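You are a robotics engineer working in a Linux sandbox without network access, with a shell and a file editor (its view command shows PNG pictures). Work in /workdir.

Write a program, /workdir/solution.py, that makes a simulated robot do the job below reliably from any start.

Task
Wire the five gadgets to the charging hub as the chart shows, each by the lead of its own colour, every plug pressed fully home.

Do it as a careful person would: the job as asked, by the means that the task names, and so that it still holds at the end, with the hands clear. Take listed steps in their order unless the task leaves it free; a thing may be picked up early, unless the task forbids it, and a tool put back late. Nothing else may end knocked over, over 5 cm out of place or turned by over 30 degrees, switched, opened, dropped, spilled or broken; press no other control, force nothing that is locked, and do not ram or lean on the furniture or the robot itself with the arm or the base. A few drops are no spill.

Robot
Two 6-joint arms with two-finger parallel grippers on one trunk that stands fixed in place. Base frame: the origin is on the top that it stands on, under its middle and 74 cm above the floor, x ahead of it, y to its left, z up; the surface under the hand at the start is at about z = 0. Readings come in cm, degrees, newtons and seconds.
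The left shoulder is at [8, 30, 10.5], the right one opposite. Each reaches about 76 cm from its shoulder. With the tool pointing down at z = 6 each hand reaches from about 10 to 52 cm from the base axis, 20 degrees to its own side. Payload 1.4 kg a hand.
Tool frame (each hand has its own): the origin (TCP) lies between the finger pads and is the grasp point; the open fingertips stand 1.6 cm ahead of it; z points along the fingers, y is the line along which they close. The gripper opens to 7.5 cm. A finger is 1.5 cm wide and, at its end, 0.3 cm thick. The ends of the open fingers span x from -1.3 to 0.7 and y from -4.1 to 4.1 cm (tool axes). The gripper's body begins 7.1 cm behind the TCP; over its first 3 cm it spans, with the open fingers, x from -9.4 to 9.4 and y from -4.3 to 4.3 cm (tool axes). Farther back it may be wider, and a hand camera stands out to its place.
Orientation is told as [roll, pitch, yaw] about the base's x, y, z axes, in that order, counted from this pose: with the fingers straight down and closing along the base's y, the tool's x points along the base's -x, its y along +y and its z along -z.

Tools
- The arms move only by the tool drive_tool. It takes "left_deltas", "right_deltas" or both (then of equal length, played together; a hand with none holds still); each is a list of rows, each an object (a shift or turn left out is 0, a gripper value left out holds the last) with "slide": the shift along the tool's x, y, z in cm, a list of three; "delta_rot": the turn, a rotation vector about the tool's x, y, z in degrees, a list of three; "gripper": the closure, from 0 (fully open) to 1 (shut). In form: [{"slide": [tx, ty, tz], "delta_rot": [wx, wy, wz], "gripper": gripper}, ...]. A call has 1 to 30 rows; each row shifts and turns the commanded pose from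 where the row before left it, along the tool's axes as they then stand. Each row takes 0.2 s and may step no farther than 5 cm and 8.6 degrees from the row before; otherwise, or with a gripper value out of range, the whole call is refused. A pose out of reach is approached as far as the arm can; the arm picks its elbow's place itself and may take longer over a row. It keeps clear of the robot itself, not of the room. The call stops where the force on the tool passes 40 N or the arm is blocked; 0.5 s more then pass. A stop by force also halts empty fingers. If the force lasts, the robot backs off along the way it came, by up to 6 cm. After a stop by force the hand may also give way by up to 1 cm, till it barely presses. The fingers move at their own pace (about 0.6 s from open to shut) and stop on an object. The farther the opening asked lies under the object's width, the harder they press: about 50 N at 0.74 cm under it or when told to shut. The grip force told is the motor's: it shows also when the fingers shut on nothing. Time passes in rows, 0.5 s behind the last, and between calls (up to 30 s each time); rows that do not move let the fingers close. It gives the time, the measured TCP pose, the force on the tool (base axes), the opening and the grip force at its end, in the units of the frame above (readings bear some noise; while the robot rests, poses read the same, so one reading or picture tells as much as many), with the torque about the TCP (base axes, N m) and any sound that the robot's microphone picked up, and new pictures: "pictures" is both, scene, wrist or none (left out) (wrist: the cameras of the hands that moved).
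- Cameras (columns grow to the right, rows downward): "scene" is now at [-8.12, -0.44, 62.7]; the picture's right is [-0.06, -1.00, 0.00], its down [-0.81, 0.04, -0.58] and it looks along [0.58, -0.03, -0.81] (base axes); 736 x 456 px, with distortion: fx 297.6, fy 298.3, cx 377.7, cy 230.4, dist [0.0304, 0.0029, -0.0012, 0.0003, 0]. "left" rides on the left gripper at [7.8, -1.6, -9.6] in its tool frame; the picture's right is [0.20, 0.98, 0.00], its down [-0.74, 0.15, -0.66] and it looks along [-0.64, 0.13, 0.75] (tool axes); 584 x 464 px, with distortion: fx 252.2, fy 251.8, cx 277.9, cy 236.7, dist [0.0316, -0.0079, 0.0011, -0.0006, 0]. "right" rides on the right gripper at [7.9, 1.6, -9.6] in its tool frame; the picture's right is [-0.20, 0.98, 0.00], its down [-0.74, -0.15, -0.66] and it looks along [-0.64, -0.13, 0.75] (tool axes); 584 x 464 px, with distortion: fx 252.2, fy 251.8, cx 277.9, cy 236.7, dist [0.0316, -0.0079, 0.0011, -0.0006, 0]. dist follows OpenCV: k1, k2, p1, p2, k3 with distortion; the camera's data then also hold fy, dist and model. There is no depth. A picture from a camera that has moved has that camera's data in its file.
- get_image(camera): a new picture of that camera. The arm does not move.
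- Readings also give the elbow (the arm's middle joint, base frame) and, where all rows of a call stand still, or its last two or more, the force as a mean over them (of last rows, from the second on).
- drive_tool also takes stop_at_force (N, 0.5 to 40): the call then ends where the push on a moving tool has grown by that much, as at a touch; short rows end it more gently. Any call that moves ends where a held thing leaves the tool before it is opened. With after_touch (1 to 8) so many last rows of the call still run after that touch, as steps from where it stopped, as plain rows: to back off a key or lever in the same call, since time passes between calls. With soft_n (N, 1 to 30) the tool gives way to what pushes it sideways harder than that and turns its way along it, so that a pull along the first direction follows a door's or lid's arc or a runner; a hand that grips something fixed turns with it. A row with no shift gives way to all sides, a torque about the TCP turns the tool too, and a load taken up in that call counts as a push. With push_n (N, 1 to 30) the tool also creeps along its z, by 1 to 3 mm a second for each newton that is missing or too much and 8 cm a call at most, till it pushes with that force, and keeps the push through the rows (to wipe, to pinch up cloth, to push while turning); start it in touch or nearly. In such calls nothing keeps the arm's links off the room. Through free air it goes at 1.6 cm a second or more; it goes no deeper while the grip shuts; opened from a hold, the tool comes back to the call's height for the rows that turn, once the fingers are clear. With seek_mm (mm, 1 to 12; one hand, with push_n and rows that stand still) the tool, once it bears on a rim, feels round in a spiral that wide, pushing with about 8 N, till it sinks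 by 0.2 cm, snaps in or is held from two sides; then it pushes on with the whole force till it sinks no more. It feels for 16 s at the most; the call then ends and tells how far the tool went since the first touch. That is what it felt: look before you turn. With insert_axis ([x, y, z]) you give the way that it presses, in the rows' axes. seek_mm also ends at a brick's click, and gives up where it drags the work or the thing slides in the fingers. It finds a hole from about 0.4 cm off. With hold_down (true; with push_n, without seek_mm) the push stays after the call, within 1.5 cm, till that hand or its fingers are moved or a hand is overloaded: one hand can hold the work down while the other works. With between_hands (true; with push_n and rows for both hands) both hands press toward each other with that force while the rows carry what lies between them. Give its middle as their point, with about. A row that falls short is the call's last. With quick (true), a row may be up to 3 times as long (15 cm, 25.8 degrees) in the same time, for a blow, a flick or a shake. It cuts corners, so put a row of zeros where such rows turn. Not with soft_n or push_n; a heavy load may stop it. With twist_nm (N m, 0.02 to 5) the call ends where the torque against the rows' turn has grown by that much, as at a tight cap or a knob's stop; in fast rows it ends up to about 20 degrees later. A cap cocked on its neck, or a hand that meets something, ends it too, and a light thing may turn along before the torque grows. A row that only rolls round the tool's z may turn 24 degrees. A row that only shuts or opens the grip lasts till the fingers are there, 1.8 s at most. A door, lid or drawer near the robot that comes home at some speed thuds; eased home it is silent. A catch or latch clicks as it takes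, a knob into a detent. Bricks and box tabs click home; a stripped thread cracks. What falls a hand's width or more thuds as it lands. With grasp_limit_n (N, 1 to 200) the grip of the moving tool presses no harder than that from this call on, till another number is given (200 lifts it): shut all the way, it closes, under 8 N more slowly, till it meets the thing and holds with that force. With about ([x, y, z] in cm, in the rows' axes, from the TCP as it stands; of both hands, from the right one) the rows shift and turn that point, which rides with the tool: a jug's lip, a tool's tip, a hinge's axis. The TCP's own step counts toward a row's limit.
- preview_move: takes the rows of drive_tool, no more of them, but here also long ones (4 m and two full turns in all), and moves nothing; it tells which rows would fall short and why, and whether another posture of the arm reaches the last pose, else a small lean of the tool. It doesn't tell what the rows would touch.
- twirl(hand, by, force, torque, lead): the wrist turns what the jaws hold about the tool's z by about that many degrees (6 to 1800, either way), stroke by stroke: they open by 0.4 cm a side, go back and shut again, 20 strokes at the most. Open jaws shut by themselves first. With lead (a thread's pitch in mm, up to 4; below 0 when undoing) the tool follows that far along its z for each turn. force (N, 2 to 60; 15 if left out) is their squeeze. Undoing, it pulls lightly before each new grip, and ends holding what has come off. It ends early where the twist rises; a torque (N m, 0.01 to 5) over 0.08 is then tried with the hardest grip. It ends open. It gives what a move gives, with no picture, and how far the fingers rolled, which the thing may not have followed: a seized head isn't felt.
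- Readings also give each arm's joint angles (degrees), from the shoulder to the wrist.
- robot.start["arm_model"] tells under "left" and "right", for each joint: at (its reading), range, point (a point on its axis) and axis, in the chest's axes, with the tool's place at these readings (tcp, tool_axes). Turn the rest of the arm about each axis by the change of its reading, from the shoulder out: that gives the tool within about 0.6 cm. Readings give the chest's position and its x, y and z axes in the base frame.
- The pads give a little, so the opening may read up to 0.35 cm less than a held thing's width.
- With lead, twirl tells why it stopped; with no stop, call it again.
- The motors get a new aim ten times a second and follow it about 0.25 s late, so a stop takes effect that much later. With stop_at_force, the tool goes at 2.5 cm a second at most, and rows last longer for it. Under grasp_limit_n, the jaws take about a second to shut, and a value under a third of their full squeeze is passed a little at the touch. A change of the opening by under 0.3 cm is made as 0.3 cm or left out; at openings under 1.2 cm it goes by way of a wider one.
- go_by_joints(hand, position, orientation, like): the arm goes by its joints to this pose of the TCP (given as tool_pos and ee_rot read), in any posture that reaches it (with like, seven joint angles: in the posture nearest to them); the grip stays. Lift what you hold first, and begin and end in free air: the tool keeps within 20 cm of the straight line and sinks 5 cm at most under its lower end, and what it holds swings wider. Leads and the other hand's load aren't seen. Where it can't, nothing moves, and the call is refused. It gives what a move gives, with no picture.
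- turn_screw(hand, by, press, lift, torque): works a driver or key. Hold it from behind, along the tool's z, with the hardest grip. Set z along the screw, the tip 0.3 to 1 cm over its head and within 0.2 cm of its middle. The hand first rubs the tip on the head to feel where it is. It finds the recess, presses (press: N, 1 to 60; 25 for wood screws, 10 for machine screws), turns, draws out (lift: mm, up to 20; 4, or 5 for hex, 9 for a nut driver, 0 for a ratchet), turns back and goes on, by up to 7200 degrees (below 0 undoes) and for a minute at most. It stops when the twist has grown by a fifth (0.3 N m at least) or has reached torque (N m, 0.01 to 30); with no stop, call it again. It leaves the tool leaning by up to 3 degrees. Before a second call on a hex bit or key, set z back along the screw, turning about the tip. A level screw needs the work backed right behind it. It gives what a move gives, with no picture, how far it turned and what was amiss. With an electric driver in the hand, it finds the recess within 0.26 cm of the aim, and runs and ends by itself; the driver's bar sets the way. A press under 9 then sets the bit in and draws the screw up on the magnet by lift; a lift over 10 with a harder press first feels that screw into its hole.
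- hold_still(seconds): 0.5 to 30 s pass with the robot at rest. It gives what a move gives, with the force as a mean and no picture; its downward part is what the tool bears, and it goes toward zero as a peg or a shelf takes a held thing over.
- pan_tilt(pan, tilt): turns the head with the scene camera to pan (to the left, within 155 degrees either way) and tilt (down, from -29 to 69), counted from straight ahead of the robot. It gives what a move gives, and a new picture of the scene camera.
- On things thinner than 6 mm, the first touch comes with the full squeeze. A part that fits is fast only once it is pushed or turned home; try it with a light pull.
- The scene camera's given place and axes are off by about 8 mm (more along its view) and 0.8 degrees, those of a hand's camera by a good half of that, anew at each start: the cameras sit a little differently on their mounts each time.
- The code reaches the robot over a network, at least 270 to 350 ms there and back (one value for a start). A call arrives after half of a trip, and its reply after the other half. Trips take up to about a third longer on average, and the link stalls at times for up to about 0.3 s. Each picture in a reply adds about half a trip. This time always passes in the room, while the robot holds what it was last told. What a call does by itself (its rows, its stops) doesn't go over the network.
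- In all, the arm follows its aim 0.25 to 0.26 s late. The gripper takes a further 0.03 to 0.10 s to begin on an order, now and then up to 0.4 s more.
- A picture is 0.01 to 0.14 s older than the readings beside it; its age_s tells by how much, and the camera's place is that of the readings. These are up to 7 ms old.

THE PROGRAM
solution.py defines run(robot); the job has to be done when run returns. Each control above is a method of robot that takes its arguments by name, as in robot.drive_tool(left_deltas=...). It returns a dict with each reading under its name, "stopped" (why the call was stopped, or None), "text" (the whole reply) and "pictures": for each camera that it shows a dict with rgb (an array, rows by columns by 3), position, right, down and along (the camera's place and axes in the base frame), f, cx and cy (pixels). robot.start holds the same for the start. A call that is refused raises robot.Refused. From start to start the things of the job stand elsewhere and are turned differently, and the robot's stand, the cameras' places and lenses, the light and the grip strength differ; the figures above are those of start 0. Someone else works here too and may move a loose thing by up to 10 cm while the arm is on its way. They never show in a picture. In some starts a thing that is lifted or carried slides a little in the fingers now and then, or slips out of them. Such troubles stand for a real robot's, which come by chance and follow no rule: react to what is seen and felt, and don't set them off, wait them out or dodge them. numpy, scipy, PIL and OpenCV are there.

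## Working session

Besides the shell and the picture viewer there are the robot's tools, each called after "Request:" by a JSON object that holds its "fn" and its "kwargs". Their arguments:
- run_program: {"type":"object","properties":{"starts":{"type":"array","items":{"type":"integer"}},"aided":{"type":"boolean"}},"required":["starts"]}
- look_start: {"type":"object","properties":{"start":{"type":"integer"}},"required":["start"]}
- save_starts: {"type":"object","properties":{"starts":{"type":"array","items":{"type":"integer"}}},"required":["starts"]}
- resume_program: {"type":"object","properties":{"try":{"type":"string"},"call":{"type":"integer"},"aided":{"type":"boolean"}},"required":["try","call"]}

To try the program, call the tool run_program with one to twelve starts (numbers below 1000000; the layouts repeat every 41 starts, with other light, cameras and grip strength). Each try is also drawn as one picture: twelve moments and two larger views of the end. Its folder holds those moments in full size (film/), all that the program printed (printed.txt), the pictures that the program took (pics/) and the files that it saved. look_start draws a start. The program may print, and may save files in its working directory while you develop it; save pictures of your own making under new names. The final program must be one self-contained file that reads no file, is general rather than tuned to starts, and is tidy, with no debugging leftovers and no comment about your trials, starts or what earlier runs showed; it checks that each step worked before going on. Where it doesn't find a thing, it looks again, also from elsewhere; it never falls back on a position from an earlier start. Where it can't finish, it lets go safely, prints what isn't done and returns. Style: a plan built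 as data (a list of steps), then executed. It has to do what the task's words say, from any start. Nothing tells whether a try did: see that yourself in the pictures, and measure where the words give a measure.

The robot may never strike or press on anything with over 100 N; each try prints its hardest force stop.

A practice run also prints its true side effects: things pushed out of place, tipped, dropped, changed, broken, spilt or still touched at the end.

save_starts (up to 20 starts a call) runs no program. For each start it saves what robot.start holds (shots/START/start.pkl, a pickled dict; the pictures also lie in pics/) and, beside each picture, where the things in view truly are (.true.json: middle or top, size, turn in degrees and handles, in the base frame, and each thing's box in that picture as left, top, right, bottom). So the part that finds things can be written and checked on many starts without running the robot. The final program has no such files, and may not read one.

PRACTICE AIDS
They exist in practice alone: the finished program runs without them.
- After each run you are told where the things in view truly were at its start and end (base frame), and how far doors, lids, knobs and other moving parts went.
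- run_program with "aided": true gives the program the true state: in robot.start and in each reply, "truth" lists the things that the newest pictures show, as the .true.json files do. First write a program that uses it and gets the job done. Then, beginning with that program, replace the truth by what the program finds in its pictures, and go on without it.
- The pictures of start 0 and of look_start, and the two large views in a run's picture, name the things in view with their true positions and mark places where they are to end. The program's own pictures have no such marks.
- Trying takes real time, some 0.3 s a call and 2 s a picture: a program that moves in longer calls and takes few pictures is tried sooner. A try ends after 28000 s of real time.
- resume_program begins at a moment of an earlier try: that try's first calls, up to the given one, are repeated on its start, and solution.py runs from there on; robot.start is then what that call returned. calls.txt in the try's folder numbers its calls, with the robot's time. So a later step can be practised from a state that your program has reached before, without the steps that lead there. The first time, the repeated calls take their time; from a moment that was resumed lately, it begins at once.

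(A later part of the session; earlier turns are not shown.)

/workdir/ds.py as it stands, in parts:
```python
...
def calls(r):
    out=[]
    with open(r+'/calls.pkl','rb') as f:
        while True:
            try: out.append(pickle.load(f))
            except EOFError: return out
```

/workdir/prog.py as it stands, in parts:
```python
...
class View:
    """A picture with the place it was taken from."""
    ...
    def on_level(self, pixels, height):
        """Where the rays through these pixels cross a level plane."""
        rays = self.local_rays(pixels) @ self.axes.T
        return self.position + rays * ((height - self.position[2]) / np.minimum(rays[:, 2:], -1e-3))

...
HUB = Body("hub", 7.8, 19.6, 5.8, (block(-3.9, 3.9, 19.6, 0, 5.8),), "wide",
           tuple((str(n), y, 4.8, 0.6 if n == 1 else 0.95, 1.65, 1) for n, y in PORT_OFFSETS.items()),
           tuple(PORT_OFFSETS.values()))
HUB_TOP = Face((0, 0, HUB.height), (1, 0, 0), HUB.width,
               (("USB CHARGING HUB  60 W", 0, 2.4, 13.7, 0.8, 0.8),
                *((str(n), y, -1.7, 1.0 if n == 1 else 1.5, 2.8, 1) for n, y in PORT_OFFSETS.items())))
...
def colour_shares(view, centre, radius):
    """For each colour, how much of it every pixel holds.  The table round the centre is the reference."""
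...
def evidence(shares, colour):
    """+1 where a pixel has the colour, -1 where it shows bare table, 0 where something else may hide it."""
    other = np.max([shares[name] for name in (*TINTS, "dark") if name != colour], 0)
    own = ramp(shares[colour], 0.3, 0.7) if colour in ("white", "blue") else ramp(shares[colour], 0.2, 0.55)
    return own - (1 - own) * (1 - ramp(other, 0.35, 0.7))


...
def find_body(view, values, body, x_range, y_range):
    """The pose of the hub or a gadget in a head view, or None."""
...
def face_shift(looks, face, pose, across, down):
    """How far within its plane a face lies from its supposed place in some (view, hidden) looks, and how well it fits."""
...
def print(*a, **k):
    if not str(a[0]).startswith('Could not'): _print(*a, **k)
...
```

```bash
cd /workdir && sed -n 300,540p parts/p8_plugs.py; cat parts/p9_run.py
```

```text
        cord = lead_from(station, colour, other)[:5:-1]
        return len(cord) > 2 and draw_cord(station, colour, end, cord[0] + 6 * along(cord[0][2]), cord[2:22])
    return False


def clear_way(station, boxes):
    """Draws a loose lead out of these boxes on the table.  Gives False if there is none that can be."""
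    for colour in GADGETS:
        for end, pose in station.loose[colour].items():
            lead = np.vstack([pose, pose - 2 * along(pose[2]), lead_from(station, colour, end) + [0, 0, 180]])
            gaps = Room.gaps(np.c_[lead[:, :2], np.zeros((len(lead), 2))], boxes).min(1)
            worst = np.argmax(gaps < 0.4)
            if gaps[worst] < 0.4 and draw_cord(station, colour, end, lead[worst], lead[max(worst, 4):][:20]):
                return True
    return False


class Fitting:
    """A plug in the hand before its socket."""

    def __init__(self, station, arm, colour, end):
        self.station, self.arm, self.colour = station, arm, colour
        self.shape = plug_shape(colour, end)
        self.body, self.pose, self.socket = station.socket(colour, end)
        self.heading = self.pose[2]
        self.held = held_as_planned(self.shape, tilt_of(arm.pose[1]))
        self.bias = np.zeros(2)  # by how much the tip comes to rest beside its aim
        self.snaps_before = station.snaps

    @property
    def plug(self):
        position, axes = self.arm.pose
        return position + axes @ self.held[0], axes @ self.held[1]

    @property
    def tip(self):
        """Where the metal tip is from the socket's mouth: inward, to the left and up."""
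        place, axes = self.plug
        return (place + self.shape.tip * axes[:, 0] - self.socket) @ rz(self.heading)

    @property
    def snapped(self):
        return self.station.snaps > self.snaps_before

    @property
    def lookout(self):
        return self.tool(self.shape.tip - STAND_OFF, (0, LOOK_RISE))

    def tool(self, depth, offset=(0, 0)):
        return facing(self.socket, self.heading, self.held, self.shape.tip - depth, *offset)

    def command(self, depth, offset, force):
        """The joint command that puts the tip there and pushes straight inward with this force."""
        q = self.arm.model.joints(*self.tool(depth, offset - self.bias))
        if q is None:
            raise Trouble(f"the {self.arm.hand} arm cannot reach the socket")
        return q + self.arm.middle_lead + self.arm.model.lead_for_force(q, force * along(self.heading), self.held[0])

    def check_grip(self):
        if abs(self.arm.opening + 0.1 - self.shape.width) > 0.25:
            raise Trouble(f"the {self.colour} plug has slipped")

    def see_plug(self):
        self.check_grip()
        view, _ = self.arm.look()
        place, fit = find_held(view, colour_shares(view, self.socket - [10, 0, 0], 12), self.colour, self.shape, self.plug)
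        if fit < 0.35:
            raise Trouble(f"the {self.colour} plug sits askew in the fingers")
        position, axes = self.arm.pose
        self.held = (place - position) @ axes, self.held[1]

    def see_socket(self, within):
        """Corrects the socket's place by the lettering round it; False if that is not seen so near its supposed place."""
        view, hidden = self.arm.look()
        place, axes = self.plug
        plugs = [place + block(-3.6, 0, self.shape.width, -0.6, 0.6) @ axes.T, *plugs_in(self.station)]
        shift, fit = find_face(view, hidden | covered(view, plugs, 1), self.body, self.pose)
        note("face", shift, round(float(fit), 2), self.tip)  #DEV
        if fit < 0.45 or np.hypot(*shift[1:]) > within:
            return False
        self.pose, self.socket = self.pose + shift * [1, 1, 0], self.socket + shift * [1, 1, 0]
        self.socket[2] = SOCKET_HEIGHT + shift[2]
        return True

    def touch(self):
        """Sets the tip on the face just above the socket, which tells how deep the plug sits in the fingers."""
        self.arm.move(*self.tool(-1.5), step=1.5, look=True)
        self.see_socket(0.5)
        self.arm.move(*self.tool(-0.4, (0, 0.45)), step=0.8)
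        self.arm.drive([self.command(0, np.array([0, 0.45]), FEEL)], step=0.5)
        for _ in range(3):
            if self.arm.exerted(along(self.heading), self.held[0]) > 0.6 * FEEL:
                break
            self.arm.drive([self.command(self.tip[0] + 0.2, np.array([0, 0.45]), FEEL)], step=0.5)
        self.arm.drive([self.command(self.tip[0], np.array([0, 0.55]), FEEL)], step=0.5, look=True)
        self.see_socket(0.4)
        note("touch", self.tip, self.arm.force)  #DEV
        if abs(self.tip[0]) > 1.3:
            raise Trouble(f"the {self.colour} plug does not meet the {self.body.name} where it should")
        self.held = self.held[0] - self.tip[0] * self.held[1][:, 0], self.held[1]

    def find_mouth(self):
        """Rubs the tip over the face in shrinking circles till it sinks in or no longer follows the circles' centre."""
        last_aim, last_tip = np.zeros(2), np.full(2, np.inf)
        for centre in np.array(SEARCH, float):
            circles = [centre + radius * along(60 * k)[:2] for k, radius in enumerate(np.linspace(0.9, 0.25, 24))]
            self.arm.drive([self.command(0, offset, FEEL) for offset in (*circles, centre)], step=0)
            note("spiral", centre, self.bias, self.tip, self.arm.force)  #DEV
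            caught = distance(centre - self.bias, last_aim) > 0.25 and distance(self.tip[1:], last_tip) < 0.08
            if self.tip[0] > 0.1 or caught:
                return
            last_aim, last_tip = centre - self.bias, self.tip[1:]
            self.bias += 0.8 * (self.tip[1:] - centre)

    def press(self):
        """Presses harder and harder, with a wiggle against jamming, till the plug snaps home."""
        per_newton = abs(self.arm.model.lead_for_force(self.arm.q, along(self.heading), self.held[0])).max()
        hardest = min((WRIST_LAG - 1) / per_newton, 28)
        centre, last = 0.5 * self.tip[1:], FEEL
        for force in (11, 17, hardest, hardest):
            depth = self.tip[0] + 0.02 * (force - last) + 0.1
            self.arm.drive([self.command(depth, centre + 0.5 * along(60 * k)[:2], min(last + 1.5 * k, force))
                            for k in range(12)] + [self.command(depth, centre, force)], step=0)
            note("press", round(force, 1), self.tip, self.arm.force, self.snapped)  #DEV
            last = force
            if self.snapped:
                break
        self.arm.drive([self.command(self.tip[0] - 0.025 * last, centre, FEEL)], step=2.0)
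        note("eased", self.tip, self.arm.force)  #DEV

    def regrip(self):
        """Takes a plug that sticks in its socket anew, with a flatter hand and more of the fingers on it."""
        depth, offset = self.tip[0], self.tip[1:]
        self.arm.drive([self.command(depth, offset + self.bias, 0)], opening=self.shape.width + 0.8, still=2)
        axes = aim(0, FIRM_TILT)
        self.held = (np.array([1.75, 0, 0.9]) + axes @ FINGER_HEEL) @ axes, axes.T
        self.arm.settle(*self.tool(depth, offset), within=0.12, step=1.0)
        self.arm.grip(0)
        self.check_grip()

    def withdraw(self):
        self.arm.drive([self.command(0, self.tip[1:], -12 if self.tip[0] > 0.2 else 0), self.command(-2, np.zeros(2), 0)], step=1.5)
        self.arm.move(*self.tool(-STAND_OFF), step=1.5)

    def release(self):
        self.arm.drive([self.command(self.tip[0], self.tip[1:] + self.bias, 0)], opening=self.shape.width + 1.2, still=3)
        position, axes = self.arm.pose
        lifted = position + 3 * UP - 0.5 * along(self.heading), axes
        self.arm.follow(self.arm.straight(lifted) + self.arm.straight((position + 7 * UP - 4 * along(self.heading), axes), lifted),
                        step=1.5)


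def insert(station, arm, colour, end):
    fitting = Fitting(station, arm, colour, end)
    carry_plug(station, arm, fitting.lookout)
    if not fitting.see_socket(1.4):
        raise Trouble(f"the {fitting.body.name} is no longer where it was")
    arm.move(*viewpoint(fitting.socket, fitting.heading, fitting.held), step=2.0, look=True)
    fitting.see_plug()
    with contextlib.suppress(Trouble):
        fitting.touch()
        fitting.find_mouth()
        fitting.press()
        if not fitting.snapped and fitting.tip[0] > 0.2:
            fitting.regrip()
            fitting.press()
    if not fitting.snapped:
        fitting.withdraw()
        raise Trouble(f"the {colour} plug does not go into the {fitting.body.name}")
    station.plugged.append((colour, end))
    fitting.release()


def press_again(station, colour, end):
    """Takes a plug in its socket once more and presses it.  Gives False if it is not there."""
    station.survey()
    for arm in arms_for_socket(station, colour, end)[:1]:
        fitting = Fitting(station, arm, colour, end)
        arm.travel(arm.model.joints(*fitting.lookout), station.room(), opening=fitting.shape.width + 1.2, look=True)
        fitting.see_socket(1.4)
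        for rise in (2.5, 0):
            arm.settle(*fitting.tool(fitting.shape.tip - 0.4, (0, rise)), within=0.12, step=1.5)
        arm.grip(0)
        note("AGAIN", colour, end, arm.opening)  #DEV
        there = arm.opening > 0.8
        if there:
            with contextlib.suppress(Trouble):
                fitting.press()
        fitting.release()
        return there
    return True


def survey_plugs(station):
    station.survey()
    station.loose = {colour: free_plugs(station, colour, station.scene) for colour in GADGETS}


def connect(station, colour, end):
    """Plugs one end of a lead into its socket; if need be, the plug is first laid where it can be taken from behind."""
    tugs = 0
    for _ in range(6):
        survey_plugs(station)
        moved = end == "gadget" and not stands_at(station.gadgets[colour], slots(station)[colour], 1.5)
        if moved or not arms_for_socket(station, colour, end):
            with contextlib.suppress(Trouble):
                stand_gadgets(station)
            station.let_go()
            survey_plugs(station)
        pose, arms = station.loose[colour].get(end), arms_for_socket(station, colour, end)
        if not arms:
            raise Trouble(f"no arm gets at the {end}'s socket for the {colour} lead")
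        if pose is not None: note("crowding", round(float(crowding(station, colour, pose)), 2))  #DEV
        if (pose is None or crowding(station, colour, pose) > CROWDED and tugs < 2) and tug(station, colour, end):
            tugs += 1
            continue
        if pose is None:
            raise Trouble(f"the {colour} plug for the {end} is nowhere to be seen")
        arm = next((arm for arm in arms if can_take(arm, pose, plug_hold(), station.room(floor=-5), 4)), None)
        if arm is None:
            if relay(station, colour, end, pose, (0, 9, -9)) or tug(station, colour, end) or relay(station, colour, end, pose, (17, -17)):
                continue
            raise Trouble(f"no hand can get at the {colour} plug")
        note("TAKE", colour, end, pose, arm.hand)  #DEV
        take_plug(station, arm, colour, end, pose, plug_hold())
        if holds_flat(station, arm, colour, end, pose):
            return insert(station, arm, colour, end)
        plan = plan_relay(station, colour, end, pose, [(arm, plug_hold())])
        if not plan:
            break
        lay_down(station, colour, end, *plan)
    raise Trouble(f"the {colour} plug does not lie as it should")


def check_plugs(station):
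    """Every plug that goes home snaps and every one that comes loose pops: as many as were plugged in must be home."""
    for plug in station.plugged[::-1]:
        if station.snaps - station.pops < len(station.plugged) and not press_again(station, *plug):
            station.plugged.remove(plug)
    if station.snaps - station.pops < len(station.plugged):
        raise Trouble("a plug was heard to come loose and has not snapped back")


# ---------------------------------------------------------------- the plan

@dataclass(frozen=True)
class Step:
    title: str
    action: object
    arguments: tuple = ()


PREPARATION = [Step("fold the arms out of the way", Station.fold_arms),
               Step("find the hub", Station.find_hub),
               Step("read the chart", Station.read_chart),
               Step("calibrate the arms", Station.calibrate),
               Step("find the gadgets and the leads", survey_plugs)]
ROUNDS = 3
TRIES = 2


def wiring_plan(station):
    """The steps that are still to do.  Leads whose plugs lie free come first, and of those the ones nearest to the sockets.

    Each lead is a springy hairpin.  Taking the plug on the sockets' side first opens it; the other would flip it over.
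    """
    def rank(colour):
        poses = station.loose[colour].values()
        return (sum(crowding(station, colour, pose) > CROWDED for pose in poses) + 2 - len(poses),
                -max((pose[0] for pose in poses), default=0))

    plan = []
    for colour in sorted(GADGETS, key=rank):
        poses = station.loose[colour]
        for end in sorted(ENDS, key=lambda end: -poses[end][0] if len(poses) == 2 else end == "hub"):
            if (colour, end) not in station.plugged:
                target = f"port {station.ports[colour]}" if end == "hub" else f"the {GADGETS[colour].name}"
                plan.append(Step(f"plug the {colour} lead into {target}", connect, (colour, end)))
    return plan


def works(station, step):
    """Runs a step.  After trouble the hands let go and it is tried again."""
    for _ in range(TRIES):
        try:
            note("STEP", step.title)  #DEV
            step.action(station, *step.arguments)
            return True
        except Trouble as trouble:
            print(f"Could not {step.title}: {trouble}.")
            note("TROUBLE", trouble)  #DEV
            station.let_go()
    return False


def wire(station):
    """Plans and runs the wiring, and anew for what is left.  Gives the steps that stay undone."""
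    closing = [Step("check that every plug is home", check_plugs), Step("take the hands clear", survey_plugs)]
    for _ in range(ROUNDS):
        plan = [Step("stand the gadgets against the rail", stand_gadgets), *wiring_plan(station), *closing]
        failed = [step for step in plan if not works(station, step)]
        undone = wiring_plan(station) + [step for step in failed if step in closing]
        if not undone:
            break
    return undone


def run(robot):
    station = Station(robot)
    if all(works(station, step) for step in PREPARATION):
        undone = [step.title for step in wire(station)]
    else:
        undone = ["wire the gadgets"]
    print("Not done: " + "; ".join(undone) if undone else "All five gadgets are wired to the hub.")
```

```bash
cd /workdir && cat devhead.py dbg.py build.py ed.py res.sh lg.py ev.py hv.py t_plan.py lay.py
```

```text
import pickle as _pickle, time as _time
_log = None
def note(*a):
    global _log
    if _log is None: _log = open('log.txt', 'w')
    np.set_printoptions(precision=2, suppress=True, linewidth=200)
    print(*a, file=_log, flush=True)
_init = Trouble.__init__
def _told(s, *a): note('  raise', *a); _init(s, *a)
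Trouble.__init__ = _told
_print = print
def print(*a, **k):
    if not str(a[0]).startswith('Could not'): _print(*a, **k)
class Recorder:
    def __init__(s, robot):
        s._r = robot; s.start = robot.start; s.Refused = robot.Refused; s.n = 0; s.f = open('calls.pkl', 'wb'); _pickle.dump(('start', {}, s.start), s.f)
    def __getattr__(s, name):
        def f(**k):
            r = getattr(s._r, name)(**k); s.n += 1; _pickle.dump((name, k, r), s.f); s.f.flush()
            t = [l for l in r['text'].split('\n') if not l.startswith(('left_', 'right_', 'chest', 'head', 't:', 'left joints', 'right joints', 'taken')) and 'stops so far' not in l]
            note(f'#{s.n} t={r.get("t")}', name if name != 'drive_tool' else '', *list(r.get('pictures') or {}), *(['##', t] if t else []))
            return r
        return f
_PLAIN = ('hub', 'wall', 'ports', 'gadgets', 'measured', 'plugged', 'snaps', 'pops', 'identified')
def snap(st):
    if not isinstance(st.robot, Recorder): return
    d = {k: getattr(st, k) for k in _PLAIN if hasattr(st, k)}; d['head'] = st.head.errors
    d['arms'] = [dict(errors=a.model.errors, mount=a.model.mount, told=a.told, lead=a.lead, parked=a.parked) for a in st.arms]
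    _pickle.dump(d, open(f'state{st.robot.n}.pkl', 'wb')); note('SNAP', st.robot.n)
def restore(st, path):
    d = _pickle.load(open(path, 'rb'))
    for k in _PLAIN:
        if k in d: setattr(st, k, d[k])
    st.head.errors = d['head']; st.plugged = list(st.plugged)
    for a, e in zip(st.arms, d['arms']):
        a.model.errors, a.model.mount, a.told, a.lead, a.parked = e['errors'], e['mount'], e['told'], e['lead'], e['parked']
    if isinstance(st.robot, Recorder): st.robot.n = int(re.findall(r'state(\d+)', path)[0])
    return st
def resumed(robot, path):
    st = Station.__new__(Station); s0 = robot.start
    first = _pickle.load(open('/workdir/runs/011_start54/calls.pkl', 'rb'))[2]
    class R: start = dict(s0, pictures=first['pictures'])
    Station.__init__(st, R); st.robot = robot; st.reply = s0
    return restore(st, path)
from prog import *; from ds import *; from mont import mont
import glob,os
np.set_printoptions(precision=2,suppress=True,linewidth=200)
class Replay:
    "station at a given call of a recorded run"
    def __init__(s,run):
        s.run=sorted(glob.glob('/workdir/runs/'+run))[-1]; s.C=calls(s.run)
        s.snaps=sorted(int(re.findall(r'state(\d+)',f)[0]) for f in glob.glob(s.run+'/state*.pkl'))
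        first=[int(m[1]) for l in open(s.run+'/log.txt') if (m:=re.match(r'#(\d+) ',l))][0]; s.off=first-1
    def reply(s,n):
        r={}
        for c in s.C[:n-s.off+1]: r.update(c[2]); r['pictures']=c[2].get('pictures')
        return r
    def at(s,n):
        class R: start=s.reply(n); Refused=Exception
        k=max(x for x in s.snaps if x<=n); return resumed(R,f'{s.run}/state{k}.pkl')
    def pics(s): return [(i+s.off,c) for i,x in enumerate(s.C) for c in (x[2].get('pictures') or {}) if i]
    def img(s,n):
        (c,p),=s.C[n-s.off][2]['pictures'].items(); im=p['rgb'][...,::-1]
        return np.ascontiguousarray(im if c=='scene' else im[::-1,::-1])
    def look(s,n):
        st=s.at(n); (c,p),=st.reply['pictures'].items()
        if c=='scene': return st,None,View(p,st.head.camera(p)),None
        arm=st.arms[c=='right']; return (st,arm,*arm.look())
def gray(x): return np.dstack([np.clip(x*255,0,255).astype(np.uint8)]*3)
def flip(x): return np.ascontiguousarray(x[::-1,::-1])
import glob,sys,re
src=''.join(open(f).read() for f in sorted(glob.glob('/workdir/parts/p*.py')))
clean=''.join(l for l in src.splitlines(True) if not l.rstrip().endswith('#DEV'))
open('/workdir/final.py','w').write(clean.rstrip()+'\n')
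dev=src+'\n'+open('/workdir/devhead.py').read()
open('/workdir/prog.py','w').write(dev)
if len(sys.argv)>1:
    extra=open(sys.argv[1]).read() if sys.argv[1].endswith('.py') else ''
    open('/workdir/solution.py','w').write(clean.rstrip()+'\n' if sys.argv[1]=='final' else dev+'\n'+extra+'\n_run=run\ndef run(robot):\n    try: _run(Recorder(robot))\n    except Exception as e:\n        import traceback; note(traceback.format_exc()); print("CRASH", repr(e)[:150])\n')
def sub(f,a,b,cnt=1):
    f=f if '/' in f else __import__('glob').glob(f'/workdir/parts/{f}*.py')[0]
    s=open(f).read(); assert a in s,(f,a); open(f,'w').write(s.replace(a,b,cnt))
def between(f,a,b,new):
    f=f if '/' in f else __import__('glob').glob(f'/workdir/parts/{f}*.py')[0]
    s=open(f).read(); i=s.index(a); j=s.index(b,i) if b else len(s); open(f,'w').write(s[:i]+new+s[j:])
#!/bin/bash
# res.sh run call [code]: solution.py that goes on from a saved state
cat > /workdir/x.py <<EOT
def run(robot):
    station = resumed(robot, '/workdir/runs/$1/state$2.pkl')
    ${3:-survey_plugs(station); print(wire(station))}
EOT
cd /workdir && python3 build.py x.py && python3 -c "import prog"
import sys,re,glob
"lg.py run [from to]: without numbers only the events; with numbers every line of these calls"
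r=sorted(glob.glob('/workdir/runs/'+sys.argv[1]))[-1]; n=0; t=''
ev=len(sys.argv)<3 or sys.argv[-1]=='e'
lo,hi=(int(sys.argv[2]),int(sys.argv[3])) if len(sys.argv)>3 else (0,1e9)
for l in open(r+'/log.txt'):
    l=re.sub(r"(, )?'[^']*stops so far[^']*'",'',l).replace('## []','')
    m=re.match(r'#(\d+) t=(\S+)',l)
    if m: n=int(m[1]); t=m[2] if m[2]!='None' else t
    if not lo<=n<=hi: continue
    if not ev:
        if not (m and len(l.split())==2): print(n,re.sub(r'array|np.float64| +(?= )','',l.rstrip())[:200])
    elif not (m and '##' not in l) and not re.match(r'[lr] \d|  |SNAP |down|slots',l): print(n,re.sub(r'array|np.float64| +(?= )','',l.rstrip())[:170])
import sys,re,glob
"ev.py run [from to]: only steps and troubles"
r=sorted(glob.glob('/workdir/runs/'+sys.argv[1]))[-1]; n=0
lo,hi=(int(sys.argv[2]),int(sys.argv[3])) if len(sys.argv)>3 else (0,1e9)
for l in open(r+'/log.txt'):
    m=re.match(r'#(\d+) t=(\S+)',l)
    if m: n=int(m[1])
    if not lo<=n<=hi: continue
    l=re.sub(r'array|np.float64| +(?= )','',l.rstrip()).replace('the ','')
    if m and '##' in l: print(n,'  ',l.split('##')[1][:110])
    elif re.match(r'STEP plug|STEP check|TROUBLE|TUG|RELAY|CARRY|TAKE|AGAIN|  raise',l): print(n,l[:110])
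"hv.py out-cols scale run:call ... : crops of pictures; call may be 'sN' = Nth head picture at/after call N"
from dbg import *
import sys
ims=[];C={}
for a in sys.argv[3:]:
    r,n=a.split(':'); r=r if '_' in r else f'0*_start{r}'; R=C.get(r) or C.setdefault(r,Replay(r))
    if n[0]=='s': n=next((i for i,c in R.pics() if c=='scene' and i>=int(n[1:])),[i for i,c in R.pics() if c=='scene'][-1]); im=cv2.resize(R.img(n)[100:380,130:630],None,fx=1.6,fy=1.6,interpolation=cv2.INTER_CUBIC)
    else: n=next(i for i,c in R.pics() if i>=int(n)); im=R.img(n).copy()
    cv2.putText(im,f"{a.split(':')[0]}:{n}",(5,20),0,.7,(0,0,255),2); ims.append(im)
mont(ims,'v/a.png',int(sys.argv[1]),float(sys.argv[2]))
from dbg import *
import prog,sys,time
prog.note=lambda *a:None
def gad(run,n=None):
    R=Replay(run); n0=n or [x for x in R.snaps if x>38][1]; st=R.at(n0)
    _,_,view,_=R.look(n0+1); robot = [drum(4.5, 0, 25), *(solid for arm in st.arms for solid in arm.solids(arm.q, arm.opening))]
    st.scene=view,covered(view,robot,1),colour_shares(view,st.hub-[15,0,0],25); st.loose={c:free_plugs(st,c,st.scene) for c in GADGETS}
    return st
def simulate(st,leads=True):
    places=slots(st); out=[]
    def draw(station,colour,end,pose,cord): out.append(f'<{colour[0]}{end[0]}{pose[:2].round().astype(int).tolist()}>'); return False
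    prog.draw_cord=draw
    for _ in range(14):
        places=slots(st); m=next_push(st,places)
        if m: out.append(f'P:{m[0][0]}{m[2].hand[0]}')
        else:
            m=next_carry(st,places)
            if not m: break
            out.append(f'C:{m[0][0]}{m[2].hand[0]}{m[1][:2].round().astype(int).tolist()}t{tilt_of(m[3][1]):.0f}h{bearing(-m[3][1][:,0]):.0f}')
        st.gadgets[m[0]]=m[1]
    left=astray(st,places)
    return ' '.join(out),{c:(st.gadgets[c].round(1).tolist(),places[c].round(1).tolist()) for c in left}
if __name__=='__main__':
  for run in sys.argv[1:]:
    st=gad(run); t=time.time()
    print(run,st.hub[1].round(1),' '.join(c[0]+str((p-[0,st.hub[1],0]).round().astype(int).tolist()).replace(' ','') for c,p in st.gadgets.items()))
    print('   ',*simulate(st))
import json,glob,numpy as np
def truth(k):
    T={}
    for f in glob.glob(f'/workdir/shots/{k if k!=29 else 70}/pics/*.true.json'):
        J=json.load(open(f))
        for t in J['things']: T[t['name']]=t
    return T
if __name__=='__main__':
  for k in range(41):
    T=truth(k); hub=[t for n,t in T.items() if 'hub' in n]
    hy=hub[0]['centre'][1] if hub else float('nan'); hx=hub[0]['centre'][0] if hub else float('nan')
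    s=f'{k:2d} hub {hx:4.1f},{hy:5.1f} '
    for c in ('blue','white','red','yellow','green'):
        p=T.get(c+' small plug'); w=T.get(c+' wide plug')
        s+=f' {c[0]}:'+(f"{p['centre'][0]:3.0f},{p['centre'][1]-hy:4.0f},{p['yaw']+90:4.0f}"+('' if not w or w['centre'][0]<p['centre'][0] else '!') if p else (f"w{w['centre'][0]:2.0f},{w['centre'][1]-hy:4.0f},{w['yaw']+90:4.0f}" if w else ' '*13))
    print(s)
  print(sorted(T))
```

```bash
cd /workdir && cat ds.py mont.py; for s in 102 103 107 110 112 115 118 119 120 124 125 137; do echo $s $(grep '^hub' runs/021_start$s/log.txt); done; python3 hv.py 2 0.9 125:s1 102:s45 110:s45 120:s45; ls runs/021_start125 | head -30
```

```text
import pickle,glob,numpy as np
def logs(pat='runs/010_start*'):
    return {int(r.split('start')[1]):r for r in sorted(glob.glob(pat))}
def load(r): return pickle.load(open(r+'/log.pkl','rb'))
def alltruth(L):
    T={}
    for l in L:
        for t in l['r'].get('truth',[]): T[t['name']]=t
    return T
def scenes(L): return [l['r']['pictures']['scene'] for l in L[1:] if 'scene' in l['r'].get('pictures',{})]
def calls(r):
    out=[]
    with open(r+'/calls.pkl','rb') as f:
        while True:
            try: out.append(pickle.load(f))
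            except EOFError: return out
import sys, cv2, numpy as np
def mont(files, out, cols=2, scale=1.0, crop=None):
    ims=[]
    for f in files:
        im=cv2.imread(f) if isinstance(f,str) else f
        if crop: im=im[crop[1]:crop[3],crop[0]:crop[2]]
        if scale!=1: im=cv2.resize(im,None,fx=scale,fy=scale,interpolation=cv2.INTER_CUBIC if scale>1 else cv2.INTER_AREA)
        ims.append(im)
    h=max(i.shape[0] for i in ims); w=max(i.shape[1] for i in ims)
    rows=(len(ims)+cols-1)//cols
    M=np.zeros((rows*h,cols*w,3),np.uint8)
    for k,i in enumerate(ims):
        M[k//cols*h:k//cols*h+i.shape[0],k%cols*w:k%cols*w+i.shape[1]]=i
    cv2.imwrite(out,M)
102 hub [47.39 4.56 0. ] [-0.41 -1.11 0. ] 0.8009869
103 hub [47.16 -5.54 0. ] [-0.32 0.54 0. ] 0.78324765
107 hub [47.38 4.58 0. ] [-1.18 -2.48 0. ] 0.66462946
110 hub [47.27 44.74 0. ] [-0.1 -0.98 0. ] 0.7823874
112 hub [47.39 4.61 0. ] [-0.74 -0.09 0. ] 0.7984221
115 hub [47.25 14.51 0. ] [-2.87 -1.05 0. ] 0.7366381
118 hub [46.88 4.68 0. ] [-0.04 -0.26 0. ] 0.7835686
119 hub [47.17 24.61 0. ] [-0.6 -0.35 0. ] 0.8066524
120 hub [47.56 44.69 0. ] [ 0.09 -0.27 0. ] 0.76133525
124 hub [47.24 44.68 0. ] [-0.59 1.39 0. ] 0.7546385
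125 hub [49.05 9.64 0. ] [-3.94 -2.85 0. ] 0.4067342
137 hub [47.37 -5.37 0. ] [ 0. -1.12 0. ] 0.36926746
calls.pkl
calls.txt
film
film.png
log.txt
pics
printed.txt
solution.py
state115.pkl
state139.pkl
state165.pkl
state189.pkl
state213.pkl
state237.pkl
state261.pkl
state42.pkl
state43.pkl
state67.pkl
state8.pkl
state91.pkl
```

View /workdir/v/a.png

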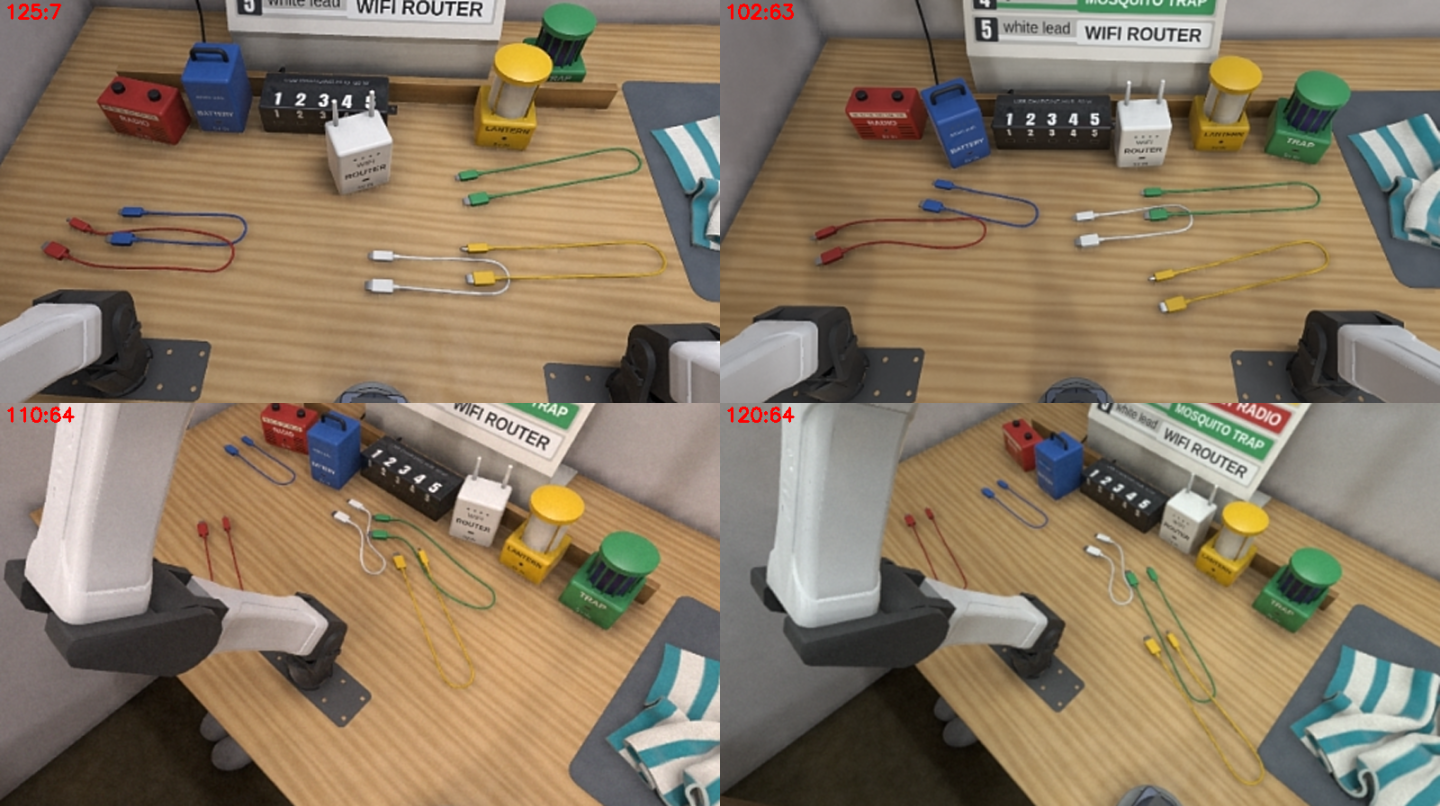

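```bash
cd /workdir && python3 build.py && cat > t_hub.py <<'EOF'
from dbg import *
import prog,time
prog.note=lambda *a:None
for r in sorted(glob.glob('runs/02[01]_start*')):
    C=calls(r); p=next(c[2]['pictures']['scene'] for c in C[1:] if c[0]=='pan_tilt')
    view=View(p); sh=colour_shares(view, view.on_level(view.lens[:2, 2], 0)[0], 30)
    hub=find_body(view, evidence(sh, "dark"), HUB, (35, 60), (-25, 65))
    t=time.time(); s,fit=face_shift([(view,np.zeros(view.rgb.shape[:2],bool))],HUB_TOP,hub,8,9)
    l=[x for x in open(r+'/log.txt') if x.startswith('hub')]
    print(r[5:],hub,hub+s,round(float(fit),2),'|',l[0].strip() if l else '', round(time.time()-t,1))
EOF
python3 t_hub.py
```

```text
020_start82 [47.74  4.58  0.  ] [47.38  4.2   0.  ] 0.78 | hub [47.47  4.59  0.  ] [-0.26  0.01  0.  ] 0.7924538 0.1
020_start83 [48.65 46.59  0.  ] [48.58 46.93  0.  ] 0.69 |  0.0
020_start84 [48.54 11.55  0.  ] [47.26  9.    0.  ] 0.72 | hub [47.36  9.49  0.  ] [-1.18 -2.05  0.  ] 0.7486132 0.0
020_start86 [48.25  4.    0.  ] [48.12  4.11  0.  ] 0.76 | hub [47.41  4.55  0.  ] [-0.84  0.55  0.  ] 0.79070425 0.0
020_start87 [48.36 43.7   0.  ] [47.04 43.5   0.  ] 0.64 | hub [47.31 44.77  0.  ] [-1.05  1.07  0.  ] 0.72091764 0.0
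020_start89 [48.36  4.81  0.  ] [47.2   5.23  0.  ] 0.69 | hub [47.3   4.59  0.  ] [-1.06 -0.21  0.  ] 0.72376955 0.0
020_start90 [47.21  3.74  0.  ] [47.13  3.91  0.  ] 0.77 | hub [46.85  4.49  0.  ] [-0.36  0.75  0.  ] 0.79149324 0.0
020_start92 [49.37  4.44  0.  ] [49.11  4.54  0.  ] 0.78 | hub [47.35  4.52  0.  ] [-2.02  0.08  0.  ] 0.79025155 0.0
020_start93 [48.19 24.78  0.  ] [47.58 24.83  0.  ] 0.79 | hub [47.37 24.64  0.  ] [-0.82 -0.13  0.  ] 0.78926235 0.0
020_start96 [48.26 -4.49  0.  ] [47.11 -4.71  0.  ] 0.31 | hub [47.39 -5.38  0.  ] [-0.88 -0.89  0.  ] 0.3761219 0.0
020_start98 [47.72 -5.23  0.  ] [47.03 -5.61  0.  ] 0.79 | hub [47.34 -5.47  0.  ] [-0.38 -0.24  0.  ] 0.8013828 0.0
020_start99 [48.74 -5.61  0.  ] [48.52 -6.02  0.  ] 0.79 | hub [47.43 -5.43  0.  ] [-1.31  0.18  0.  ] 0.8100109 0.0
021_start102 [47.8   5.67  0.  ] [47.89  5.25  0.  ] 0.75 | hub [47.39  4.56  0.  ] [-0.41 -1.11  0.  ] 0.8009869 0.0
021_start103 [47.48 -6.07  0.  ] [46.88 -6.17  0.  ] 0.74 | hub [47.16 -5.54  0.  ] [-0.32  0.54  0.  ] 0.78324765 0.0
021_start107 [48.55  7.06  0.  ] [47.3   8.63  0.  ] 0.47 | hub [47.38  4.58  0.  ] [-1.18 -2.48  0.  ] 0.66462946 0.0
021_start110 [47.37 45.72  0.  ] [46.32 45.45  0.  ] 0.78 | hub [47.27 44.74  0.  ] [-0.1  -0.98  0.  ] 0.7823874 0.0
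021_start112 [48.13  4.7   0.  ] [47.12  4.47  0.  ] 0.8 | hub [47.39  4.61  0.  ] [-0.74 -0.09  0.  ] 0.7984221 0.0
021_start115 [50.12 15.55  0.  ] [48.58 14.74  0.  ] 0.61 | hub [47.25 14.51  0.  ] [-2.87 -1.05  0.  ] 0.7366381 0.0
021_start118 [46.92  4.94  0.  ] [46.02  4.98  0.  ] 0.77 | hub [46.88  4.68  0.  ] [-0.04 -0.26  0.  ] 0.7835686 0.0
021_start119 [47.77 24.97  0.  ] [47.54 23.96  0.  ] 0.8 | hub [47.17 24.61  0.  ] [-0.6  -0.35  0.  ] 0.8066524 0.0
021_start120 [47.47 44.96  0.  ] [46.79 44.66  0.  ] 0.76 | hub [47.56 44.69  0.  ] [ 0.09 -0.27  0.  ] 0.76133525 0.0
021_start124 [47.83 43.29  0.  ] [47.73 43.57  0.  ] 0.75 | hub [47.24 44.68  0.  ] [-0.59  1.39  0.  ] 0.7546385 0.0
021_start125 [52.99 12.48  0.  ] [50.65  9.65  0.  ] 0.55 | hub [49.05  9.64  0.  ] [-3.94 -2.85  0.  ] 0.4067342 0.0
021_start137 [47.36 -4.26  0.  ] [45.69 -4.79  0.  ] 0.3 | hub [47.37 -5.37  0.  ] [ 0.   -1.12  0.  ] 0.36926746 0.0
```

```bash
cd /workdir && python3 - <<'EOF'
from dbg import *
C=calls('runs/021_start125')
print([ (t['name'],t.get('centre')) for t in C[0][2].get('truth',[])])
for c in C[1:12]:
    print(c[0],[ (t['name'],t.get('centre')) for t in c[2].get('truth',[])][:30])
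EOF
grep -A1 calibrated runs/021_start125/log.txt; cat runs/021_start125/printed.txt | head; ls runs/021_start125/pics | head
```

```text
[('red lead', [21.4, 30.1, 0.3]), ('blue lead', [25.1, 25.9, 0.2]), ('blue wide plug', [22.6, 35.7, 0.5]), ('blue small plug', [27.1, 35.7, 0.5]), ('white lead', [20.0, -10.4, 0.2]), ('white wide plug', [17.7, -0.6, 0.5]), ('white small plug', [22.1, -0.6, 0.5]), ('yellow lead', [23.2, -27.4, 0.2]), ('yellow wide plug', [19.6, -13.8, 0.5]), ('yellow small plug', [24.0, -13.3, 0.6]), ('green lead', [38.2, -27.9, 0.2]), ('green wide plug', [32.1, -14.2, 0.5]), ('green small plug', [36.4, -13.1, 0.5]), ('battery pack', [47.1, 26.2, 6.9]), ('pocket radio', [43.6, 37.6, 4.3]), ('emergency lantern', [46.1, -18.7, 7.5])]
drive_tool [('red lead', [21.4, 30.1, 0.3]), ('blue lead', [25.1, 25.9, 0.2]), ('blue wide plug', [22.6, 35.7, 0.5]), ('blue small plug', [27.1, 35.7, 0.5]), ('white lead', [20.0, -10.4, 0.2]), ('white wide plug', [17.7, -0.6, 0.5]), ('white small plug', [22.1, -0.6, 0.5]), ('yellow lead', [23.2, -27.4, 0.2]), ('yellow wide plug', [19.6, -13.8, 0.5]), ('yellow small plug', [24.0, -13.3, 0.6]), ('green lead', [38.2, -27.9, 0.2]), ('green wide plug', [32.1, -14.2, 0.5]), ('green small plug', [36.4, -13.1, 0.5]), ('emergency lantern', [46.1, -18.7, 7.5]), ('mosquito trap', [57.9, -27.6, 6.8]), ('towel', [36.1, -54.3, 1.3])]
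go_by_joints [('red lead', [21.4, 30.1, 0.3]), ('blue lead', [25.1, 25.9, 0.2]), ('blue wide plug', [22.6, 35.7, 0.5]), ('blue small plug', [27.1, 35.7, 0.5]), ('white lead', [20.0, -10.4, 0.2]), ('white wide plug', [17.7, -0.6, 0.5]), ('white small plug', [22.1, -0.6, 0.5]), ('yellow lead', [23.2, -27.4, 0.2]), ('yellow wide plug', [19.6, -13.8, 0.5]), ('yellow small plug', [24.0, -13.3, 0.6]), ('green lead', [38.2, -27.9, 0.2]), ('green wide plug', [32.1, -14.2, 0.5]), ('green small plug', [36.4, -13.1, 0.5]), ('emergency lantern', [46.1, -18.7, 7.5]), ('mosquito trap', [57.9, -27.6, 6.8]), ('towel', [36.1, -54.3, 1.3])]
drive_tool [('red lead', [21.4, 30.1, 0.3]), ('blue lead', [25.1, 25.9, 0.2]), ('blue wide plug', [22.6, 35.7, 0.5]), ('blue small plug', [27.1, 35.7, 0.5]), ('white lead', [20.0, -10.4, 0.2]), ('white wide plug', [17.7, -0.6, 0.5]), ('white small plug', [22.1, -0.6, 0.5]), ('yellow lead', [23.2, -27.4, 0.2]), ('yellow wide plug', [19.6, -13.8, 0.5]), ('yellow small plug', [24.0, -13.3, 0.6]), ('green lead', [38.2, -27.9, 0.2]), ('green wide plug', [32.1, -14.2, 0.5]), ('green small plug', [36.4, -13.1, 0.5]), ('emergency lantern', [46.1, -18.7, 7.5]), ('mosquito trap', [57.9, -27.6, 6.8]), ('towel', [36.1, -54.3, 1.3])]
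drive_tool [('red lead', [21.4, 30.1, 0.3]), ('blue lead', [25.1, 25.9, 0.2]), ('blue wide plug', [22.6, 35.7, 0.5]), ('blue small plug', [27.1, 35.7, 0.5]), ('white lead', [20.0, -10.4, 0.2]), ('white wide plug', [17.7, -0.6, 0.5]), ('white small plug', [22.1, -0.6, 0.5]), ('yellow lead', [23.2, -27.4, 0.2]), ('yellow wide plug', [19.6, -13.8, 0.5]), ('yellow small plug', [24.0, -13.3, 0.6]), ('green lead', [38.2, -27.9, 0.2]), ('green wide plug', [32.1, -14.2, 0.5]), ('green small plug', [36.4, -13.1, 0.5]), ('emergency lantern', [46.1, -18.7, 7.5]), ('mosquito trap', [57.9, -27.6, 6.8]), ('towel', [36.1, -54.3, 1.3])]
go_by_joints [('red lead', [21.4, 30.1, 0.3]), ('blue lead', [25.1, 25.9, 0.2]), ('blue wide plug', [22.6, 35.7, 0.5]), ('blue small plug', [27.1, 35.7, 0.5]), ('white lead', [20.0, -10.4, 0.2]), ('white wide plug', [17.7, -0.6, 0.5]), ('white small plug', [22.1, -0.6, 0.5]), ('yellow lead', [23.2, -27.4, 0.2]), ('yellow wide plug', [19.6, -13.8, 0.5]), ('yellow small plug', [24.0, -13.3, 0.6]), ('green lead', [38.2, -27.9, 0.2]), ('green wide plug', [32.1, -14.2, 0.5]), ('green small plug', [36.4, -13.1, 0.5]), ('emergency lantern', [46.1, -18.7, 7.5]), ('mosquito trap', [57.9, -27.6, 6.8]), ('towel', [36.1, -54.3, 1.3])]
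drive_tool [('red lead', [21.4, 30.1, 0.3]), ('blue lead', [25.1, 25.9, 0.2]), ('blue wide plug', [22.6, 35.7, 0.5]), ('blue small plug', [27.1, 35.7, 0.5]), ('white lead', [20.0, -10.4, 0.2]), ('white wide plug', [17.7, -0.6, 0.5]), ('white small plug', [22.1, -0.6, 0.5]), ('yellow lead', [23.2, -27.4, 0.2]), ('yellow wide plug', [19.6, -13.8, 0.5]), ('yellow small plug', [24.0, -13.3, 0.6]), ('green lead', [38.2, -27.9, 0.2]), ('green wide plug', [32.1, -14.2, 0.5]), ('green small plug', [36.4, -13.1, 0.5])]
pan_tilt [('red lead', [21.4, 30.1, 0.3]), ('red wide plug', [20.4, 44.0, 0.5]), ('red small plug', [24.5, 42.4, 0.6]), ('blue lead', [25.1, 25.9, 0.2]), ('blue wide plug', [22.6, 35.7, 0.5]), ('blue small plug', [27.1, 35.7, 0.5]), ('white lead', [20.0, -10.4, 0.2]), ('white wide plug', [17.7, -0.6, 0.5]), ('white small plug', [22.1, -0.6, 0.5]), ('yellow lead', [23.2, -27.4, 0.2]), ('yellow wide plug', [19.6, -13.8, 0.5]), ('yellow small plug', [24.0, -13.3, 0.6]), ('green lead', [38.2, -27.9, 0.2]), ('green wide plug', [32.1, -14.2, 0.5]), ('green small plug', [36.4, -13.1, 0.5])]
pan_tilt [('red lead', [21.4, 30.1, 0.3]), ('red wide plug', [20.4, 44.0, 0.5]), ('red small plug', [24.5, 42.4, 0.6]), ('blue lead', [25.1, 25.9, 0.2]), ('blue wide plug', [22.6, 35.7, 0.5]), ('blue small plug', [27.1, 35.7, 0.5]), ('green lead', [38.2, -27.9, 0.2]), ('green wide plug', [32.1, -14.2, 0.5]), ('green small plug', [36.4, -13.1, 0.5])]
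pan_tilt [('red lead', [21.4, 30.1, 0.3]), ('red wide plug', [20.4, 44.0, 0.5]), ('red small plug', [24.5, 42.4, 0.6]), ('blue lead', [25.1, 25.9, 0.2]), ('blue wide plug', [22.6, 35.7, 0.5]), ('blue small plug', [27.1, 35.7, 0.5]), ('white lead', [20.0, -10.4, 0.2]), ('white wide plug', [17.7, -0.6, 0.5]), ('white small plug', [22.1, -0.6, 0.5]), ('yellow lead', [23.2, -27.4, 0.2]), ('yellow wide plug', [19.6, -13.8, 0.5]), ('yellow small plug', [24.0, -13.3, 0.6]), ('green lead', [38.2, -27.9, 0.2]), ('green wide plug', [32.1, -14.2, 0.5]), ('green small plug', [36.4, -13.1, 0.5])]
pan_tilt [('red lead', [21.4, 30.1, 0.3]), ('red wide plug', [20.4, 44.0, 0.5]), ('red small plug', [24.5, 42.4, 0.6]), ('blue lead', [25.1, 25.9, 0.2]), ('blue wide plug', [22.6, 35.7, 0.5]), ('blue small plug', [27.1, 35.7, 0.5]), ('white lead', [20.0, -10.4, 0.2]), ('white wide plug', [17.7, -0.6, 0.5]), ('white small plug', [22.1, -0.6, 0.5]), ('yellow lead', [23.2, -27.4, 0.2]), ('yellow wide plug', [19.6, -13.8, 0.5]), ('yellow small plug', [24.0, -13.3, 0.6]), ('green lead', [38.2, -27.9, 0.2]), ('green wide plug', [32.1, -14.2, 0.5]), ('green small plug', [36.4, -13.1, 0.5])]
pan_tilt [('red lead', [21.4, 30.1, 0.3]), ('red wide plug', [20.4, 44.0, 0.5]), ('red small plug', [24.5, 42.4, 0.6]), ('blue lead', [25.1, 25.9, 0.2]), ('blue wide plug', [22.6, 35.7, 0.5]), ('blue small plug', [27.1, 35.7, 0.5]), ('white lead', [20.0, -10.4, 0.2]), ('white small plug', [22.1, -0.6, 0.5]), ('yellow lead', [23.2, -27.4, 0.2]), ('yellow small plug', [24.0, -13.3, 0.6]), ('green lead', [38.2, -27.9, 0.2]), ('green wide plug', [32.1, -14.2, 0.5]), ('green small plug', [36.4, -13.1, 0.5])]
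calibrated [1482 1637 1532 1924 1336 1010 1109 1903  504 1623  539  836  860 1277 1444  638 1071 1272 1396  770 1160  488  155 1134 1128] [-0.7  -0.28  0.29 -0.15  0.84  2.41] [ 0.65  0.41 -0.27 -3.64  1.64 -1.03 -0.3   0.03 -0.26 -0.57  0.71 -0.05 -1.52  0.08  0.06  0.24 -0.5 ] [-0.27  1.06 -0.26 -0.72 -1.88 -0.01 -0.41 -0.02 -0.1   0.12  0.28  0.16 -0.35 -0.34 -0.15 -0.07 -0.97]
hub [49.05  9.64  0.  ] [-3.94 -2.85  0.  ] 0.4067342
False
000_left.json
000_left.png
000_right.json
000_right.png
000_scene.json
000_scene.png
009_scene.json
009_scene.png
010_scene.json
010_scene.png
```

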